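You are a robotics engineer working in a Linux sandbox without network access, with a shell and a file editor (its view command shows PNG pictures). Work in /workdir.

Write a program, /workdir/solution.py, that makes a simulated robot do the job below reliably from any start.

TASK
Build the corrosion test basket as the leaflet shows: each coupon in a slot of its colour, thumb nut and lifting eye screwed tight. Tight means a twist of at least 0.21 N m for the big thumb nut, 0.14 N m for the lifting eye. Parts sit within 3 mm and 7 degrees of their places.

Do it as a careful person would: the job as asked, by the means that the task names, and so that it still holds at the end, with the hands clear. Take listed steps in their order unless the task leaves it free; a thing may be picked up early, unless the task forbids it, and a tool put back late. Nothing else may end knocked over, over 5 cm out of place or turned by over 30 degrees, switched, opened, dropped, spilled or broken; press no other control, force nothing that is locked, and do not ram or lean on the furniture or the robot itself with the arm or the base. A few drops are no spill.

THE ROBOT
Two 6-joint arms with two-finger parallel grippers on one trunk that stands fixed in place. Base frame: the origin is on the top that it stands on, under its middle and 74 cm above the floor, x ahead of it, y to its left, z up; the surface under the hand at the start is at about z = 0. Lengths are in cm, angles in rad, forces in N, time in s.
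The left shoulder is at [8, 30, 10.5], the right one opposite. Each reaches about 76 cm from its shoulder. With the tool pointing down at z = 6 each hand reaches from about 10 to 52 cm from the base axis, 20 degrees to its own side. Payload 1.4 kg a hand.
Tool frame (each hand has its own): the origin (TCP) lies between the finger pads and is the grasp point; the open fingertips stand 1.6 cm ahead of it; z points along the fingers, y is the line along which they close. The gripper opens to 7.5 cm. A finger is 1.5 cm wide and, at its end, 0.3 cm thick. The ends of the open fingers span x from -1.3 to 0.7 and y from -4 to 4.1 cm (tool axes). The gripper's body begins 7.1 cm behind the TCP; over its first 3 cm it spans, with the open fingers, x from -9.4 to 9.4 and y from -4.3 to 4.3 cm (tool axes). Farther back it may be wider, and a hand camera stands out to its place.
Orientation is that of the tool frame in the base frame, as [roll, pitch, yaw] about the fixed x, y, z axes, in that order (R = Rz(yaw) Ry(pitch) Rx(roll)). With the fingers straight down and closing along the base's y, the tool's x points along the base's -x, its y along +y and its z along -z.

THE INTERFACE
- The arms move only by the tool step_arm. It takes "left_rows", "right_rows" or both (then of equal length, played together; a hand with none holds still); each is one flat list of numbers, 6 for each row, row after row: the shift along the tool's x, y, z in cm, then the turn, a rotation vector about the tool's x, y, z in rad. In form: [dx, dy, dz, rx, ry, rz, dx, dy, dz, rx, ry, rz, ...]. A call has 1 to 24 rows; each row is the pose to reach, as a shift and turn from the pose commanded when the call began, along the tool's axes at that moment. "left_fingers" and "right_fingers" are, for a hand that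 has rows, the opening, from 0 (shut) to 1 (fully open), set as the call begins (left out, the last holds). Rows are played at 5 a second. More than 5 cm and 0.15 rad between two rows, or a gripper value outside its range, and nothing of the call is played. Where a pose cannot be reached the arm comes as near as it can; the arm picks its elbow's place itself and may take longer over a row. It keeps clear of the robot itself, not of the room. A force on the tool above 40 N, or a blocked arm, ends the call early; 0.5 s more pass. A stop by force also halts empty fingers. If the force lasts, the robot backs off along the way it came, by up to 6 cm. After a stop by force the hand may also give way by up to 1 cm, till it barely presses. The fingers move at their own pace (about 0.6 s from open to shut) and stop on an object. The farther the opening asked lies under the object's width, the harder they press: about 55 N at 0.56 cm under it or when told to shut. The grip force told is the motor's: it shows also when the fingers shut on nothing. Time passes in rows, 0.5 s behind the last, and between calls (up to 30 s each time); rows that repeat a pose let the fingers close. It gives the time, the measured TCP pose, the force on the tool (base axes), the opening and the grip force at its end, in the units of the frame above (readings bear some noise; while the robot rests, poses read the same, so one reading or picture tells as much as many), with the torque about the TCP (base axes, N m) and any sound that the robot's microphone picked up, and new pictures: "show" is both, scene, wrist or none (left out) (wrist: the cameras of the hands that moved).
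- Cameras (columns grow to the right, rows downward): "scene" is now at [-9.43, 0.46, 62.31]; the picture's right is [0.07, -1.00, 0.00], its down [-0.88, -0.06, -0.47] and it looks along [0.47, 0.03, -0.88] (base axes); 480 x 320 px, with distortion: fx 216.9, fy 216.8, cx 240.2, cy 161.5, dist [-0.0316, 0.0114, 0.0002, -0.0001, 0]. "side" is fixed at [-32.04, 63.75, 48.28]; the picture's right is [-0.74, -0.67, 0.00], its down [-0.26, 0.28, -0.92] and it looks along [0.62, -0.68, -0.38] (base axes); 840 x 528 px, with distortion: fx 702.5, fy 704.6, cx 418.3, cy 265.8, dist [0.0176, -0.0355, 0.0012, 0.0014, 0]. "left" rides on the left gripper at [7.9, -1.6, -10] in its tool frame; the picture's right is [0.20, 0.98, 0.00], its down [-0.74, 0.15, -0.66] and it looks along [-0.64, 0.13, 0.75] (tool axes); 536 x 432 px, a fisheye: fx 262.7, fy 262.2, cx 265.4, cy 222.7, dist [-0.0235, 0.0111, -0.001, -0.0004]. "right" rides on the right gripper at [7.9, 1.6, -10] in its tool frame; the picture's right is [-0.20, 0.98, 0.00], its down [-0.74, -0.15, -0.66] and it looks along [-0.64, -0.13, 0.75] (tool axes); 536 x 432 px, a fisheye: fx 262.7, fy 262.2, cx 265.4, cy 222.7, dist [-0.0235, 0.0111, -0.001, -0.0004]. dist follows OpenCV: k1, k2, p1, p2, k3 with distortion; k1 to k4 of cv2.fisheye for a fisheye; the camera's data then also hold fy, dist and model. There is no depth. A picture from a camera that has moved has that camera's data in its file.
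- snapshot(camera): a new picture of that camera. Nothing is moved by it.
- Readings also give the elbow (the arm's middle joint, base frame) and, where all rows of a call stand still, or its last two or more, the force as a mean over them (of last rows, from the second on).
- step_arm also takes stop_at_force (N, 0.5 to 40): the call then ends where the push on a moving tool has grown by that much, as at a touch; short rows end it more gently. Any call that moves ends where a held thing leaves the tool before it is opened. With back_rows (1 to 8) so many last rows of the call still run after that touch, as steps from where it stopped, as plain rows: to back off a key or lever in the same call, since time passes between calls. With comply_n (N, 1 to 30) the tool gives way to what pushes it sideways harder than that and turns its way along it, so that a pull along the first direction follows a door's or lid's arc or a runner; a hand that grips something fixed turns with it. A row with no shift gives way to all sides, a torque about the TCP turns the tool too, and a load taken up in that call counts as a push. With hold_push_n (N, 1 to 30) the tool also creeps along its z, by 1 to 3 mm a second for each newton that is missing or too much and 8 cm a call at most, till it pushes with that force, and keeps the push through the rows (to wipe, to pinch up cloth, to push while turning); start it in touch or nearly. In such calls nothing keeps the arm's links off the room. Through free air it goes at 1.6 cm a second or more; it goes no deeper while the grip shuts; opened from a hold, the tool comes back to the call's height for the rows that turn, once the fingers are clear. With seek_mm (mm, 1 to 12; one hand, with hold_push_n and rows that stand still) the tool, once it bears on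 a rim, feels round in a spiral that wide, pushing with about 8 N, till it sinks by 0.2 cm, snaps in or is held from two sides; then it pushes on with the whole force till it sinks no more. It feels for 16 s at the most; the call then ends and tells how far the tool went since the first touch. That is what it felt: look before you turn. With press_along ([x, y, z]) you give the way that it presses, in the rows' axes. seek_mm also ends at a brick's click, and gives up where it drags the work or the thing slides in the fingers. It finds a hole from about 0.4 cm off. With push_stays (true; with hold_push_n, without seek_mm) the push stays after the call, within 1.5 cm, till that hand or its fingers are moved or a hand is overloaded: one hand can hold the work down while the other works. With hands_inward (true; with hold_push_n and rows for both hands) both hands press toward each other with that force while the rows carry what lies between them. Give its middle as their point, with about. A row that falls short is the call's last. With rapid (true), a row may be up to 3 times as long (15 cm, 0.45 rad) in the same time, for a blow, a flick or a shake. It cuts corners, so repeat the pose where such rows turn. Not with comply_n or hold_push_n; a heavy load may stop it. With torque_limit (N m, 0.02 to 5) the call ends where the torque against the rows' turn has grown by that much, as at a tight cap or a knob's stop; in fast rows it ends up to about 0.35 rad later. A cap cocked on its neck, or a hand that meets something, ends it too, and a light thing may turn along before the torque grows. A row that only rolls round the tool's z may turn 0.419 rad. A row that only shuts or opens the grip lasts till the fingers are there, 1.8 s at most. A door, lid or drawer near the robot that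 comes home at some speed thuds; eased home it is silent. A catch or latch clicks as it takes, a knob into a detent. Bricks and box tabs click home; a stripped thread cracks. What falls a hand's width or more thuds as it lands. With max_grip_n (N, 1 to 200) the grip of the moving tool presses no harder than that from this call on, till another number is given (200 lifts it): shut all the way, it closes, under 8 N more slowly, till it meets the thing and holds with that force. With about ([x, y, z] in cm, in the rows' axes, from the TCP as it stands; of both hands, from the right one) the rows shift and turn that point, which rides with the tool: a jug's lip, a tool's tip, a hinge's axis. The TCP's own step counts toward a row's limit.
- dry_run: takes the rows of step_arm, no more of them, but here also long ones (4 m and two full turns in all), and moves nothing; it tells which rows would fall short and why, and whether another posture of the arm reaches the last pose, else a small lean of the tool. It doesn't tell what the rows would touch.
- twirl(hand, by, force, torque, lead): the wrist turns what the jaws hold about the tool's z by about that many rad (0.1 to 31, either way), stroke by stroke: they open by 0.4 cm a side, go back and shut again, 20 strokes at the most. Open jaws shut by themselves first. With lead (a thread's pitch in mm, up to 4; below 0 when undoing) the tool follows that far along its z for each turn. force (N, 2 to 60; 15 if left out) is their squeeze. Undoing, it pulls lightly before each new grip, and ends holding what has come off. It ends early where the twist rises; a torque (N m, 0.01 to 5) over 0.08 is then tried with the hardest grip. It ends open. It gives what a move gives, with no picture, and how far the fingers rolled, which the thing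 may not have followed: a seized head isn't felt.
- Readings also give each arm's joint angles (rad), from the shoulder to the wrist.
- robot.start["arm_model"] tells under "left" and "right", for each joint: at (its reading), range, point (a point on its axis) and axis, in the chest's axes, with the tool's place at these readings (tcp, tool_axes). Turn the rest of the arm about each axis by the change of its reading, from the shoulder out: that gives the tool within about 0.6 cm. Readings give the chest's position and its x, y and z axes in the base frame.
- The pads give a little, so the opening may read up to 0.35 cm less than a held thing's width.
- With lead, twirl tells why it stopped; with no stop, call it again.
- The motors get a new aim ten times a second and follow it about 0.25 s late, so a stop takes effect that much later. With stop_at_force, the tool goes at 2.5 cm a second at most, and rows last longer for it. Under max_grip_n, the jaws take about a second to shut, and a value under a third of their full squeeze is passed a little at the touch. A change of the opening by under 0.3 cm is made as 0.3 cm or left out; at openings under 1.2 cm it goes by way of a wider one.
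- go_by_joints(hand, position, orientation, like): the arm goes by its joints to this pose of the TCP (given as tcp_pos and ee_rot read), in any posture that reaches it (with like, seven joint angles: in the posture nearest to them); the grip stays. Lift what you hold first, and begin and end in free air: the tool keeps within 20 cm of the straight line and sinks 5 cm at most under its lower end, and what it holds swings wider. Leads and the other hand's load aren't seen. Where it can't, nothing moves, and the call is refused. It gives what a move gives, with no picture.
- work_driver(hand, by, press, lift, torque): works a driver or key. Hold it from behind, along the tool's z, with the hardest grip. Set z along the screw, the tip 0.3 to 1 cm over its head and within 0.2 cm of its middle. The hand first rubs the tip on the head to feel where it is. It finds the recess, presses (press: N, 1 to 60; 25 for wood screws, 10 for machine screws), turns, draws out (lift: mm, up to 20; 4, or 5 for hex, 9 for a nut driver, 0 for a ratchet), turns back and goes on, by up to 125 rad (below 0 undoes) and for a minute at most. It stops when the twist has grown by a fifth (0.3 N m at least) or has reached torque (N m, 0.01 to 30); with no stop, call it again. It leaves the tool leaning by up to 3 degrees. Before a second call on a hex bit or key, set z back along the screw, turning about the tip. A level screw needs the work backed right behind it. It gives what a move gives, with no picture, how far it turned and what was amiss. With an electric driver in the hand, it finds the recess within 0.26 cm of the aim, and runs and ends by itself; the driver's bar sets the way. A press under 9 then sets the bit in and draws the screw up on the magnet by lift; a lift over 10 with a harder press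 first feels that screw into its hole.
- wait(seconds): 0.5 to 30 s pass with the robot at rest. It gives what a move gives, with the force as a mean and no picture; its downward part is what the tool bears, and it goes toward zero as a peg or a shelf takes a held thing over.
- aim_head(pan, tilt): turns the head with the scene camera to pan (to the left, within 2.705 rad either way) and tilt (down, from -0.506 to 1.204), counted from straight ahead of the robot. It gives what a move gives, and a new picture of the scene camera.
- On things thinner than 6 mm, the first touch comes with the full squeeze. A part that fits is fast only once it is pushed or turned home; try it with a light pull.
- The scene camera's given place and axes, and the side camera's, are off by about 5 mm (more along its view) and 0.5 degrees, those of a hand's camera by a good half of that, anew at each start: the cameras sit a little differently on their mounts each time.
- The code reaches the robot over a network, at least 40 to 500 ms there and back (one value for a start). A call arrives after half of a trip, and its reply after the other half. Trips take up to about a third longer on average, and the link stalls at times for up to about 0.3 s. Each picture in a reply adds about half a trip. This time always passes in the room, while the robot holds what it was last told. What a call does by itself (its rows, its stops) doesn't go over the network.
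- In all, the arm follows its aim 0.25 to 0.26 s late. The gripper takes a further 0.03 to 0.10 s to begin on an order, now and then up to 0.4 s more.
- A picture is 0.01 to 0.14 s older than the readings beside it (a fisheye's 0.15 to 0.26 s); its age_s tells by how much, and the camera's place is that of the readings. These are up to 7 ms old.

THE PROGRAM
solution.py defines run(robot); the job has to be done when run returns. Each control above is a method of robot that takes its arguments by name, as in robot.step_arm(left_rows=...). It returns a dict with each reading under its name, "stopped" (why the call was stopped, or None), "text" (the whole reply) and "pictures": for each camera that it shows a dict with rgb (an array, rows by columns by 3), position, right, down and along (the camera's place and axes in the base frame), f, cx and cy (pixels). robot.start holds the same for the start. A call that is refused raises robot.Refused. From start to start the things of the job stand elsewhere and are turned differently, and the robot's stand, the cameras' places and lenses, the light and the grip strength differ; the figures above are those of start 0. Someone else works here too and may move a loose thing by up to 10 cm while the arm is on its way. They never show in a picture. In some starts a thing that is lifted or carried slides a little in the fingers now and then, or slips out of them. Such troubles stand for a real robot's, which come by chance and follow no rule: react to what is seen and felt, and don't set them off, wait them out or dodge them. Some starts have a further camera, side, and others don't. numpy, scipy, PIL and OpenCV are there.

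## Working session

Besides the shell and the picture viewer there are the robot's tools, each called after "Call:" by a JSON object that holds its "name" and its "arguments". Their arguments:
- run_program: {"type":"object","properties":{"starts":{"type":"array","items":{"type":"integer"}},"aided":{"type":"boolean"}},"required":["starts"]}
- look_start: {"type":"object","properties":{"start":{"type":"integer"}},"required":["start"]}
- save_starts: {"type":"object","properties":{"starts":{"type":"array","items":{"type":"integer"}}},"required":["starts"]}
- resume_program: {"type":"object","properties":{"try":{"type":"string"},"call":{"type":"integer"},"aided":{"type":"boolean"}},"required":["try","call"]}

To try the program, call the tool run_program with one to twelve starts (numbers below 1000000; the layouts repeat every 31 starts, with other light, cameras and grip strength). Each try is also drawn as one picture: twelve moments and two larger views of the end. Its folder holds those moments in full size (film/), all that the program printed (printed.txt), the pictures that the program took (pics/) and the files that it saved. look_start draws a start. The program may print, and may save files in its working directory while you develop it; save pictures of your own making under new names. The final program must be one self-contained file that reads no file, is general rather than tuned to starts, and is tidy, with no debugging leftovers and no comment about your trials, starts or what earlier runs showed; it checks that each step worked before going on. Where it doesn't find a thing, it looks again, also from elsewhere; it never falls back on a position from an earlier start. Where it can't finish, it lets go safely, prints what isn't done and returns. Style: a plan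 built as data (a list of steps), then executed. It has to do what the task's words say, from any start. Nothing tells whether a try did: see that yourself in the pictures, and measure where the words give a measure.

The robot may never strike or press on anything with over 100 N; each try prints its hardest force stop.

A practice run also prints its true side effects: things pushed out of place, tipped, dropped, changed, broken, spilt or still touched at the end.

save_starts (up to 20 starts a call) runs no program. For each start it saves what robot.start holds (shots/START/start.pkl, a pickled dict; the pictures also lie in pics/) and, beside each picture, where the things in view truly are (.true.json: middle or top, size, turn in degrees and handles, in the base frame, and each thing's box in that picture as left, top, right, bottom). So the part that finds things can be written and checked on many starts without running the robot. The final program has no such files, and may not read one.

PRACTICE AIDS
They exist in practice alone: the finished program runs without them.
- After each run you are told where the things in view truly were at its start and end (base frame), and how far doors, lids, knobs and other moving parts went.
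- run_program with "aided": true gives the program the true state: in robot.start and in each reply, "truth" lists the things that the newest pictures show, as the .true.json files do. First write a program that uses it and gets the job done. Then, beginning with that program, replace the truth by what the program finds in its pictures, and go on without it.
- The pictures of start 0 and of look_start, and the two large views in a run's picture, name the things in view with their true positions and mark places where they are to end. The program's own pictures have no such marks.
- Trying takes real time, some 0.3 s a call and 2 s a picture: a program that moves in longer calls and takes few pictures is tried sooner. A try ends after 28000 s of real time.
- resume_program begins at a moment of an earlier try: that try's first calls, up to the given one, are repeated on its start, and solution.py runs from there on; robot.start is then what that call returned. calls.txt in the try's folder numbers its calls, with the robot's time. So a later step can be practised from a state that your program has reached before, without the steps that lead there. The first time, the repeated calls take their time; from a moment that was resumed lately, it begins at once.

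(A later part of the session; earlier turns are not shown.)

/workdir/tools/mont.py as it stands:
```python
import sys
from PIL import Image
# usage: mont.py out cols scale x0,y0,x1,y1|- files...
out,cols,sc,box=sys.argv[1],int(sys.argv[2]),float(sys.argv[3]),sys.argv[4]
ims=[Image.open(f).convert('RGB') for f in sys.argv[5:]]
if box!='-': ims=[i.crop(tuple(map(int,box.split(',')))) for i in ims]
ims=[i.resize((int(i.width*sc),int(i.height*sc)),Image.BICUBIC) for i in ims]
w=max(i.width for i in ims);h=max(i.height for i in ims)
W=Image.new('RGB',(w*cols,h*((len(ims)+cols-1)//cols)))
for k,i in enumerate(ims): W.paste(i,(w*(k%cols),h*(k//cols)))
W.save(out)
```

```bash
cd /workdir && P=runs/050_start254/pics && python tools/mont.py scratch/m1.png 4 0.75 - $P/271_right.png $P/276_right.png $P/285_right.png $P/295_right.png $P/303_right.png $P/306_right.png $P/319_right.png $P/322_right.png $P/324_right.png $P/326_right.png $P/343_right.png $P/363_right.png $P/366_right.png $P/368_right.png $P/380_right.png $P/383_right.png; cat src/j_skills.py
```

```text
# ---------------------------------------------------------------- handling the parts

# Places to try around a seat. They reach farther along x, the way in which a part can slide between the fingers.
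PECKS = [AXIS] * 2 + sorted((polar(0.1 * np.sqrt(i), 2.4 * i) for i in range(2, 90)),
                            key=lambda place: np.hypot(place[0], 2 * place[1]))[:30]
PITCH, RACK_DEPTH = 0.125, 1.4
ATTEMPTS = 10
WIGGLES = np.array([0, 2, -2, 4, -4, 6, -6, 9, -9]) * DEG


class Builder:
    """Carries out the steps of the plan."""

    def __init__(self, robot, plan):
        self.bench, self.plan = Bench(robot), plan
        self.eyes, self.planner = Eyes(self.bench), Planner(self.bench)
        self.things, self.arms = self.bench.things, list(self.bench.arms.values())
        self.backdrop = None

    # ------------------------------------------------------------ finding things

    def calibrate(self, step):
        """Finds how the cameras sit on the hands, and takes the arms out of the head's view."""
        for arm in self.arms:
            if not arm.parked:
                if not self.eyes.find_mount(arm, arm.look()):
                    self.eyes.find_mount(arm, arm.look())
                arm.follow(np.linspace(arm.joints, PARKED * [0, 1, 1, 1, 1, 1], 6)[1:])
                self.bench.park(arm)

    def find(self, step):
        """Finds everything, has a close look at it, and numbers the coupons like the slots of their colours."""
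        self.survey([name for name in LOOKS if name not in self.things or not self.things[name].sighted])
        small = sorted(("sleeve", "nut", "eye"), key=lambda name: -self.things[name].middle[1])
        left = [name for name in small if self.things[name].middle[1] > 0]
        orders = {}
        for name in ["keeper", "carrier", "foot", *left, "rack", *small[len(left):]]:
            arm, view = self.locate(self.things[name])
            self.note_clutter()
            if name in ("carrier", "rack"):
                orders[name] = self.sort_by_metal(arm, view, self.things[name])
        coupons = [thing for thing in self.things.values() if thing.kind == "coupon"]
        for slot, seat in zip(orders["carrier"], [coupons[i].local for i in orders["rack"]]):
            coupons[slot].local = seat
        for arm in sorted(self.arms, key=lambda arm: arm.parked):
            self.acquaint(arm)

    def acquaint(self, arm):
        """Has an arm look at the foot and the rack, if its calibration leaves their places open."""
        for name in ("foot", "rack"):
            if self.eyes.spread(arm, landmark=name)[:2].max() > 0.9:
                self.look_at(self.things[name], [arm])

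    def note_clutter(self):
        """Takes for clutter whatever the head saw at first and no thing accounts for."""
        self.backdrop.explain(BASES + [row for thing in self.things.values() for row in thing.blocks()])
        self.bench.clutter = self.backdrop.clutter()

    def sort_by_metal(self, arm, view, thing):
        """The numbers of the two copper, the two brass and the two steel slots or coupons."""
        tints = self.eyes.tints(arm, view, thing)
        for arm, T in self.planner.viewpoints(thing, self.arms)[1:5] + [(None, None)]:
            redness, greenness = tints.T
            by_redness = np.argsort(-redness)
            order = sorted(by_redness[:4], key=lambda i: greenness[i] - redness[i]) + list(by_redness[4:])
            distinct = -np.diff(redness[by_redness])[3] > 0.25 and np.diff((greenness - redness)[order])[1] > 0.08
            if distinct and np.isfinite(tints).all():
                return [int(i) for pair in np.reshape(order, (3, 2)) for i in sorted(pair)]
            if arm:
                self.bench.go(arm, T)
                view = self.eyes.look(arm, thing)
                if self.eyes.see(arm, view, thing):
                    fresh = self.eyes.tints(arm, view, thing)
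                    tints = np.where(np.isnan(fresh), tints, fresh)
        raise Trouble(f"cannot tell the colours on the {thing.name}")

    def survey(self, names, doubted=()):
        """Finds these things roughly by their colours, less readily at the doubted places."""
        missing, best = list(names), {name: (0.2, None) for name in names}
        for number, survey in enumerate(self.eyes.outlooks()):
            known = [thing for thing in self.things.values() if thing.root.name not in missing]
            survey.explain([row for thing in known for row in thing.blocks()])
            for name in list(missing):
                discs = [part for part in self.bench.family(self.things[name]) if part.kind in ("carrier", "keeper")] \
                    if name == "foot" and name in self.things else []
                for T, likeness in survey.candidates(name, max([part.middle[2] for part in discs], default=None)):
                    likeness *= 0.5 ** sum(norm(T[:2, 3] - place) < 2.5 for place in doubted)
                    if likeness > best[name][0]:
                        best[name] = likeness, T @ at(0, 0, 0, yaw_of(self.things[name].pose) if discs else 0)
                if best[name][1] is not None:
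                    thing = self.bench.add(name, at_rest(name, best[name][1])[0])
                    survey.explain([row for member in self.bench.family(thing) for row in member.blocks()])
                if best[name][0] > 0.5:
                    missing.remove(name)
            if number == 0 and len(names) == len(LOOKS):
                self.backdrop = Survey(survey.view)
                self.note_clutter()
            if not missing:
                break
        lost = [name for name in names if best[name][1] is None]
        if lost:
            raise Trouble("cannot find the " + ", ".join(lost))

    def look_at(self, thing, arms, tries=2):
        """Looks at a thing from above, and from elsewhere if it is not seen. Returns the arm and its view, or None."""
        for arm, T in self.planner.viewpoints(thing, arms)[:tries]:
            self.bench.go(arm, T, None if self.bench.borne_by(arm) else Arm.OPEN)
            view = self.eyes.look(arm, thing)
            if self.eyes.see(arm, view, thing):
                return arm, view
            if self.eyes.survey().is_bare(thing.middle):
                break
        return None

    def locate(self, thing):
        """Has a close look at a thing on the bench, and searches for it if it is not where it was."""
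        doubted = []
        for attempt in range(5):
            if attempt and thing.kind in RESTS:
                return self.hunt(thing)
            if attempt:
                self.survey([thing.name], doubted[1:])
            seen = self.look_at(thing, self.arms)
            if seen:
                return seen
            doubted.append(thing.middle[:2])
        raise Trouble(f"cannot make out the {thing.name}")

    def seek(self, arm, thing):
        """Locates what an arm's camera has missed. If the other camera sees it unmoved, the arm calibrates again."""
        before = thing.middle
        if self.locate(thing)[0] is not arm and norm(thing.middle - before) < 1.0:
            self.bench.calibration.doubt(arm.side)
            self.acquaint(arm)

    def inspect(self, thing, xy):
        """Looks at a place from two sides. Returns an arm and its view if the small part is there, however it lies."""
        tops, free, surveys, sights = self.bench.tops(thing, xy), self.bench.free_for(thing), [], []
        self.bench.add(thing.name, at_rest(thing.kind, at(*xy, tops[:, 6].max()))[0])
        for arm, T in self.planner.viewpoints(thing, self.arms)[:2]:
            self.bench.go(arm, T, Arm.OPEN)
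            surveys.append(self.eyes.single_out(self.eyes.survey(arm), thing, 0.25))
            sights.append((surveys[-1].view, self.eyes.screens(arm, [thing], SUNK)))
        T, match = Silhouettes(thing.kind, surveys, free).find(xy, tops, 4.0) if surveys else (None, 0.0)
        if match < 0.3:
            return None
        if self.bench.add(thing.name, T).kind == "coupon":
            self.eyes.find_lean(sights, thing)
        view = surveys[-1].view
        return (arm, view) if self.eyes.see(arm, view, thing) else self.look_at(thing, self.arms)

    def hunt(self, thing, away=0.0):
        """Searches the bench for a small part, at least so far away from its noted place. In vain, its note stays."""
        noted, last, tried = (thing.local, thing.bearer, thing.posture), thing.middle, []
        for number, survey in enumerate(self.eyes.outlooks()):
            self.eyes.single_out(survey, thing, 0.5)
            if number == 0 and self.backdrop:
                survey.ignore_unchanged(self.backdrop)
            places = patches(survey, thing.kind, self.bench.free_for(thing), last)
            for xy in places[:2 if number else 3] + [last[:2]]:
                if all(norm(xy - other) > 3 for other in tried):
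                    tried.append(xy)
                    seen = self.inspect(thing, xy)
                    if seen and norm(thing.middle - last) >= away:
                        thing.reseat()
                        return seen
                    thing.local, thing.bearer, thing.posture = noted
        raise Trouble(f"cannot find the {thing.name}")

    def review(self):
        """Finds again whatever has left its place on the bench."""
        scene = self.eyes.survey()
        gone = [thing for thing in self.bench.borne_by(None) if scene.is_bare(thing.middle)]
        large = [thing.name for thing in gone if thing.kind not in RESTS]
        if large:
            self.survey(large)
        for thing in gone:
            self.locate(thing)

    # ------------------------------------------------------------ taking and leaving

    def pick(self, thing, grip):
        """Takes hold of a thing and lifts it, unless it turns out to be elsewhere."""
        arm, handle, planned = grip.arm, grip.handle, thing.pose
        arm.handle, rise = handle, 3.0 if thing.lying else handle.hover
        target = inv(grip.bearer.pose) @ grip.goal if grip.bearer else grip.goal
        self.bench.go(arm, moved(planned @ grip.hold, rise * UP), handle.width + 1.8)
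        if not self.eyes.see(arm, self.eyes.look(arm, thing), thing.root):
            self.seek(arm, thing.root)
            return
        change = twist(inv(planned) @ thing.pose)
        if norm(change[:3]) > 1.2 or norm(change[3:]) > 0.2:
            return
        T = thing.pose @ grip.hold
        if not arm.aim_known:
            arm.settle(moved(T, rise * UP), PAD, 1.0)
        arm.straight(moved(T, handle.press * UP), moved(T, rise * UP), pace=0.8)
        arm.settle(moved(T, handle.press * UP), PAD, 0.15)
        if handle.press:
            arm.straight(moved(T, -handle.press * UP), moved(T, handle.press * UP), pace=0.3)
        arm.fingers(0, handle.squeeze, 5)
        thing.origin = thing.local if thing.bearer else thing.grounded, thing.bearer
        thing.target = target, grip.bearer
        off = twist(inv(arm.pose) @ thing.pose @ grip.hold) * [1, 0, 1, 0, 1, 0]
        thing.local, thing.bearer, arm.load = pose(off[:3], off[3:]) @ inv(grip.hold), arm, handle.weight
        if not handle.fits(arm.gap):
            raise Trouble(f"the fingers missed the {thing.name}")
        arm.straight(moved(arm.pose, 3.0 * UP), pace=0.7)

    @staticmethod
    def check_gap(arm, thing):
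        if not arm.handle.fits(arm.gap):
            raise Trouble(f"the {thing.name} has slipped out of the fingers")

    def check_hold(self, thing):
        """Makes sure that the hand still has the thing, and sees how. Returns the picture."""
        arm = thing.bearer
        self.check_gap(arm, thing)
        view = arm.look()
        self.eyes.see(arm, view, thing)
        return view

    def let_go(self, thing):
        """Opens the fingers where the thing rests at its target, and backs away."""
        arm, handle, T = thing.bearer, thing.bearer.handle, thing.bearer.pose
        arm.load = 0.0
        arm.play([arm.command_for(arm.joints)[0]] * 2)
        arm.fingers(handle.width + 0.9, rows=2)
        thing.local, thing.bearer = thing.target
        self.bench.withdraw(arm, T, handle.hover)

    def put_down(self, thing):
        """Leaves a held thing at its target, which is a seat in the rack or a place on the bench."""
        arm, (goal, bearer) = thing.bearer, thing.target
        if bearer:
            self.insert(thing, RACK_DEPTH)
            self.let_go(thing)
            return
        self.bench.go(arm, moved(goal, 3.0 * UP) @ inv(thing.local))
        self.check_hold(thing)
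        T = goal @ inv(thing.local)
        arm.straight(moved(T, -0.25 * UP), moved(T, 3.0 * UP), pace=0.5)
        self.let_go(thing)
        self.locate(self.bench.add(thing.name, goal))

    def fetch(self, step):
        """Takes the step's part in a grip that suits its place, after putting it down more handily if need be."""
        thing, base = self.things[step.part], self.things[step.on]
        for _ in range(8):
            if thing.held and thing.target[1] is base:
                T = self.planner.as_held(thing, base.pose @ step.seat, step.depth + 0.8)
                if T is not None:
                    thing.target = inv(base.pose) @ T, base
                    return
                thing.target = thing.origin
            if thing.held:
                self.put_down(thing)
            self.review()
            grip = self.planner.choose(thing, Goal(base.pose @ step.seat, base, step.depth + 0.8))
            if not grip.merit:
                self.locate(thing.root)
                raise Trouble(f"no grip suits the {thing.name}")
            self.pick(thing, grip)
        raise Trouble(f"cannot get hold of the {thing.name}")

    # ------------------------------------------------------------ putting together

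    def take_aim(self, thing, depth, first):
        """Sees the held part and its place in one picture, and brings it over that place.

        first tells with which of the three best viewpoints to begin."""
        arm, (seat, base) = thing.bearer, thing.target
        before, poses = base.pose, self.planner.aiming_poses(arm, thing, base.pose @ seat @ at(0, 0, depth))[:3]
        for T in poses[first:] + poses[:first]:
            self.bench.go(arm, T)
            if self.eyes.see(arm, self.check_hold(thing), base.root):
                break
        else:
            if not self.look_at(base.root, [arm]):
                self.seek(arm, base.root)
        if norm((base.pose - before)[:3, 3]) > 2.0:
            raise Trouble(f"the {base.name} has been moved")
        self.bench.approach(arm, base.pose @ seat @ at(0, 0, depth + 1.0) @ inv(thing.local))

    def push_to(self, arm, thing, seat, height, pace):
        """Lowers the held part along the upright of its seat; returns by how much it stays above that height."""
        start, end = (seat @ at(0, 0, z) @ inv(thing.local) for z in (thing.height_over(seat), height))
        arm.straight(end, start, pace)
        self.check_gap(arm, thing)
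        return thing.height_over(seat) - height

    def enter(self, arm, thing, seat, height):
        """Holds the part just above the height at which it meets its guide, and tries whether it goes in.

        A hand that is held level gives way too easily to push the part down a chamfer, so it rubs it in."""
        T = seat @ at(0, 0, height + 0.35) @ inv(thing.local)
        arm.straight(T, pace=1.0)
        arm.settle(T, thing.local[:3, 3], 0.1)
        deep, least = (1.4, 0.62) if height > 3 else (1.0, 0.38)
        if self.push_to(arm, thing, seat, height - deep, 0.25) > deep - least and T[2, 2] > -0.7:
            arm.rub(moved(T, -(deep + 0.35) * UP))
        return thing.height_over(seat) < height - least

    def push_home(self, arm, thing, seat):
        """Whether the held part goes all the way down into its seat."""
        return self.push_to(arm, thing, seat, -0.45, 0.5) < 1.1

    def insert(self, thing, depth, catch=0.0):
        """Lowers the held part into its place; where it does not go in at once, tries a little to each side.

        A part that meets the rim too early or too late has slid in the fingers."""
        arm, (seat, base), gripped, slid = thing.bearer, thing.target, thing.local, False
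        for attempt, peck in enumerate(PECKS):
            if attempt in (0, 1, 6, 14, 22) or slid:
                self.take_aim(thing, depth, attempt // 6)
            goal = moved(base.pose @ seat, apply(at(0, 0, 0, closing_yaw(arm.pose)), peck))
            entered = self.enter(arm, thing, goal, depth)
            if entered and depth > 3:
                return self.slide_down(arm, thing, goal, depth, catch)
            if entered and self.push_home(arm, thing, goal):
                return
            slid = entered or 0.25 < thing.height_over(goal) - depth < 0.9
            if slid:
                thing.local = gripped
                thing.local = inv(arm.pose) @ moved(thing.pose, (depth - thing.height_over(goal)) * UP)
            self.push_to(arm, thing, goal, depth + 0.8, 0.6)
        raise Trouble(f"the {thing.name} does not go into its place")

    def slide_down(self, arm, thing, seat, depth, catch):
        """Takes the held part down the rod. One that binds well down the rod slides home when the fingers ease."""
        for height in np.arange(depth - 3.5, catch + 0.9, -2.5):
            short = self.push_to(arm, thing, seat, height, 0.8)
            if short > 1.0 and not catch and height + short < depth - 2.5:
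                return
            if short > 1.0:
                raise Trouble(f"the {thing.name} sticks on the rod")
        if catch:
            seat = next((seat @ at(0, 0, 0, yaw) for yaw in WIGGLES
                         if self.enter(arm, thing, seat @ at(0, 0, 0, yaw), catch)), seat)
        if not self.push_home(arm, thing, seat) and catch:
            raise Trouble(f"the {thing.name} does not go home")

    def confirm(self, arm, thing):
        """Makes sure that the thing is in its place. If it is not seen there, looks for the foot, then for it."""
        if not (self.eyes.see(arm, arm.look(), thing) or self.look_at(thing, self.arms, 3 + 3 * thing.mishaps)):
            thing.mishaps, before = thing.mishaps + 1, thing.pose
            self.locate(thing.root)
            if thing.kind in RESTS and norm(thing.pose - before) < 0.5:
                self.hunt(thing)
            raise Trouble(f"the {thing.name} is not seen in its place")

    def fit(self, step):
        """Puts a part in its place."""
        thing = self.things[step.part]
        if thing.bearer is not self.things[step.on]:
            self.fetch(step)
            self.insert(thing, step.depth, step.catch)
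            self.let_go(thing)
        self.confirm(min(self.arms, key=lambda arm: arm.parked), thing)

    def sweep(self, arm, frame, hold, start, end):
        """Takes the tool round the upright of frame, from one angle to another."""
        angles = np.linspace(start, end, int(abs(end - start) / 0.3) + 2)[1:]
        arm.follow([arm.solve(frame @ at(0, 0, 0, angle) @ hold) for angle in angles], rapid=True)

    def screw(self, step):
        """Screws the part down in half turns, with smaller steps as the twist rises, until it is well past tight."""
        thing, base = self.things[step.part], self.things[step.on]
        grip = self.planner.stroke(thing, base.pose @ step.seat)
        if not grip.merit:
            raise Trouble(f"no hand can turn the {thing.name}")
        arm, hold, facing = grip.arm, grip.hold, closing_yaw(grip.hold)
        arm.handle = grip.handle
        angle = wrap(yaw_of(inv(step.seat) @ thing.local) - facing, PI) if thing.kind == "eye" else PI / 2
        self.bench.go(arm, base.pose @ step.seat @ at(0, 0, 0, angle) @ hold, STROKE_GAP)
        if not self.eyes.see(arm, arm.look(), base):
            self.seek(arm, base)
            raise Trouble(f"the {base.name} is not where it was")
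        frame, torque, strained = base.pose @ step.seat, step.torque, 0.0
        arm.settle(frame @ at(0, 0, 0, angle) @ hold, PAD)
        for _ in range(int(2 * step.depth / PITCH) + 8):
            arm.fingers(0, 60, 3)
            while angle > 1e-6 - PI / 2:
                turn = min(PI / 6 if torque < 0.5 * step.torque else 0.14, angle + PI / 2)
                self.sweep(arm, frame, hold, angle, angle - turn)
                angle, torque = angle - turn, arm.twisting()
                thing.local = at(*thing.local[:3, 3], yaw_of(step.seat) + facing + angle)
                strained = (strained + turn) * (torque > 1.2 * step.torque)
                if strained > 0.2 and (torque > step.torque + 0.15 or strained > 1.0):
                    arm.fingers(STROKE_GAP, rows=2)
                    thing.local[:3, 3] = step.seat[:3, 3]
                    self.bench.withdraw(arm, arm.pose, 3.0)
                    base.sighted = False  # The twist may have turned it on the bench.
                    return self.confirm(arm, thing)
            arm.fingers(STROKE_GAP, rows=2)
            self.sweep(arm, frame, hold, angle, PI / 2)
            angle = PI / 2
        raise Trouble(f"the {thing.name} does not get tight")

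    def stand(self, step):
        """Stands the foot where the hands can work on it, after making room for it if need be."""
        foot, rest = self.things[step.part], self.plan[self.plan.index(step) + 1:]
        for attempt in range(8):
            thing = self.bench.held()
            if thing:
                self.put_down(thing)
            if thing is foot:
                return
            self.review()
            grip, cost = self.planner.station(rest)
            in_the_way = self.planner.clearing(rest) if cost > 20 and attempt < 4 else None
            if not in_the_way and not grip:
                return
            self.pick(*in_the_way or (foot, grip))
        raise Trouble("cannot get hold of the foot")

    # ------------------------------------------------------------ carrying out a step

    def recover(self, step):
        """Gets the hands clear after a mishap, and finds out what has become of the part that was held."""
        thing, arm = self.bench.held(), min(self.arms, key=lambda arm: arm.parked)
        places = [(local, bearer, bearer.pose @ local if bearer else local)
                  for local, bearer in ((thing.target, thing.origin) if thing else ())]
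        under = [place for place in places if norm((place[2] - thing.pose)[:2, 3]) < 3.0]
        if thing and arm.handle.fits(arm.gap):
            for _, bearer, T in under[:1]:
                rise = (step.depth if bearer is self.things.get(step.on) else RACK_DEPTH) + 1.0 - thing.height_over(T)
                if rise > 0:
                    arm.straight(moved(arm.pose, rise * UP), pace=0.8)
            return
        on_rod = any(bearer is self.things["foot"] and thing.height_over(T) < step.depth - 2 for _, bearer, T in under)
        if thing:
            fallen, arm.load = at_rest(thing.kind, at(*thing.middle[:2], 0, yaw_of(thing.pose)))[0], 0.0
            thing.local, thing.bearer = under[0][:2] if under else (fallen, None)
            thing.mishaps += 1
            if thing.bearer is None:
                self.bench.add(thing.name, thing.local)
        if arm.handle and not arm.parked:
            arm.fingers(max(arm.gap, arm.handle.width + 1.2))
            self.bench.withdraw(arm, arm.pose, arm.handle.hover)
        if not thing or on_rod:
            return
        if thing.kind in RESTS:
            if not (under and (thing.bearer is None or thing.mishaps % 2) and self.look_at(thing, [arm])):
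                self.hunt(thing)
        elif not (under and self.look_at(thing, [arm])):
            self.locate(self.bench.add(thing.name, fallen))

    def perform(self, step):
        """Carries out a step, and tries again after a mishap.

        Where it keeps failing with a small part on the bench, something else may have been taken for that part."""
        thing = self.things.get(step.part)
        for attempt in range(ATTEMPTS):
            try:
                if attempt:
                    self.recover(step)
                if attempt % 4 == 3 and thing and thing.kind in RESTS and thing.bearer is None:
                    self.hunt(thing, away=3.0)
                return getattr(self, step.action)(step)
            except Trouble:
                if attempt == ATTEMPTS - 1:
                    raise

    def finish(self, step):
        """Puts back whatever is still held, and takes both hands away."""
        thing = self.bench.held()
        if thing:
            thing.target = thing.origin
            self.put_down(thing)
        for arm in self.arms:
            self.bench.park(arm)
```

View /workdir/scratch/m1.png

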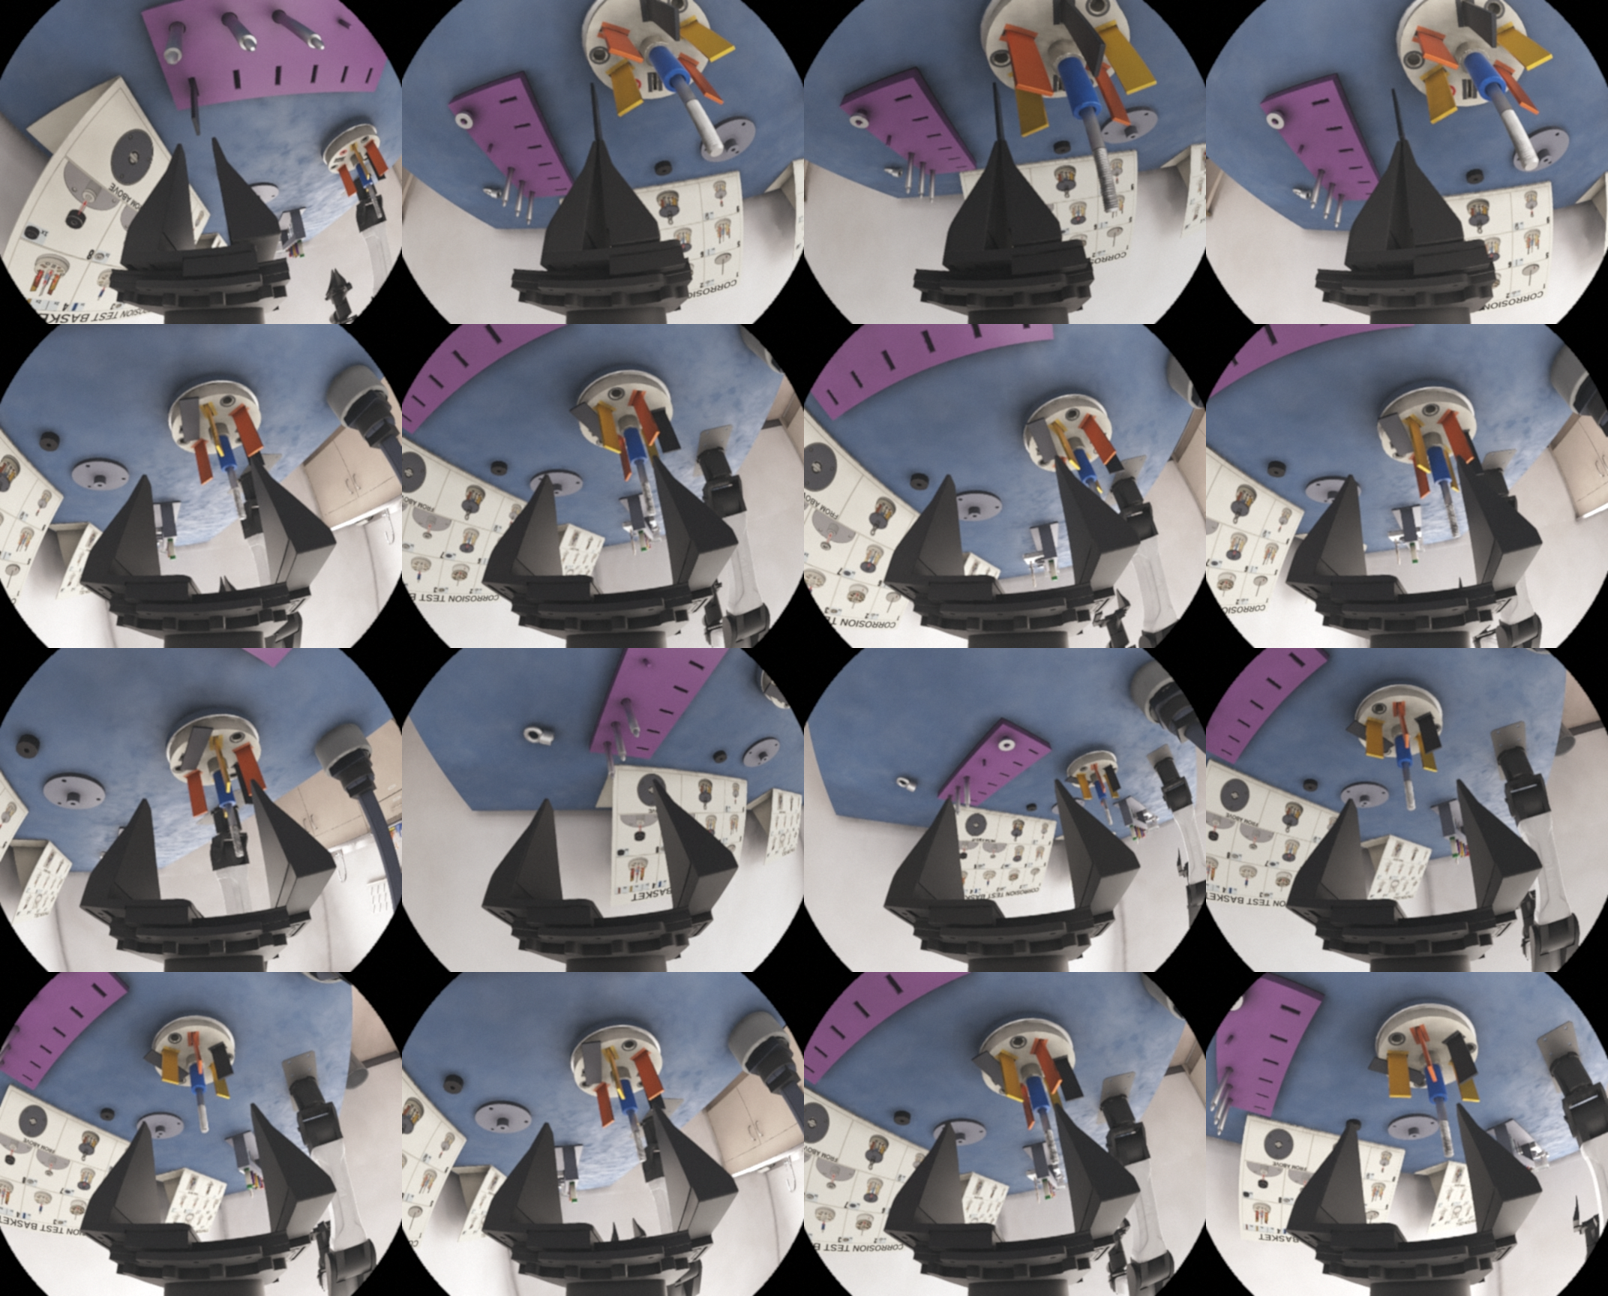

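```bash
cd /workdir && P=runs/050_start254/pics && python tools/mont.py scratch/m1.png 3 2.0 180,0,440,220 $P/276_right.png $P/285_right.png $P/295_right.png $P/303_right.png $P/306_right.png $P/319_right.png $P/322_right.png $P/324_right.png $P/326_right.png; awk '$2>500 && $2<680' runs/050_start254/calls.txt | awk '{printf "%s:%s:%s ", $1,$2,$4}'; cat $P/276_right.json | head -c 600
```

```text
255:503.7:step_arm 256:505.9:step_arm 257:506.0:snapshot 258:509.5:step_arm 259:510.6:step_arm 260:511.9:step_arm 261:513.2:step_arm 262:515.0:step_arm 263:520.5:step_arm 264:521.7:step_arm 265:521.8:snapshot 266:522.0:snapshot 267:524.5:step_arm 268:524.5:snapshot 269:524.8:snapshot 270:530.4:step_arm 271:535.0:step_arm 272:536.0:aim_head 273:536.1:snapshot 274:541.9:step_arm 275:544.7:step_arm 276:544.8:snapshot 277:550.4:step_arm 278:553.5:step_arm 279:558.9:step_arm 280:563.7:step_arm 281:563.8:snapshot 282:568.9:step_arm 283:569.0:snapshot 284:571.3:step_arm 285:571.4:snapshot 286:578.9:step_arm 287:579.0:snapshot 288:584.8:step_arm 289:586.1:step_arm 290:591.5:step_arm 291:593.7:step_arm 292:593.7:snapshot 293:596.7:step_arm 294:596.8:snapshot 295:601.9:step_arm 296:602.0:snapshot 297:604.7:step_arm 298:604.8:snapshot 299:612.2:step_arm 300:615.0:step_arm 301:620.4:step_arm 302:622.6:step_arm 303:622.6:snapshot 304:628.2:step_arm 305:630.4:step_arm 306:635.8:step_arm 307:639.1:step_arm 308:639.2:snapshot 309:642.5:step_arm 310:642.5:snapshot 311:645.3:step_arm 312:645.4:snapshot 313:648.5:step_arm 314:648.5:snapshot 315:651.2:step_arm 316:651.3:snapshot 317:658.8:step_arm 318:662.8:step_arm 319:668.2:step_arm 320:672.6:step_arm 321:672.6:snapshot 322:674.0:step_arm 323:675.7:step_arm 324:675.8:snapshot 325:678.7:step_arm 326:678.8:snapshot 327:679.0:snapshot {"position":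 [13.95, 6.08, 20.04], "right": [0.1799, 0.9773, 0.112], "down": [0.5488, -0.1941, 0.8131], "along": [0.8164, -0.0848, -0.5713], "f": 262.7, "cx": 265.4, "cy": 222.7, "fy": 262.2, "dist": [-0.0235, 0.0111, -0.001, -0.0004], "model": "fisheye", "age_s": 0.253}
```

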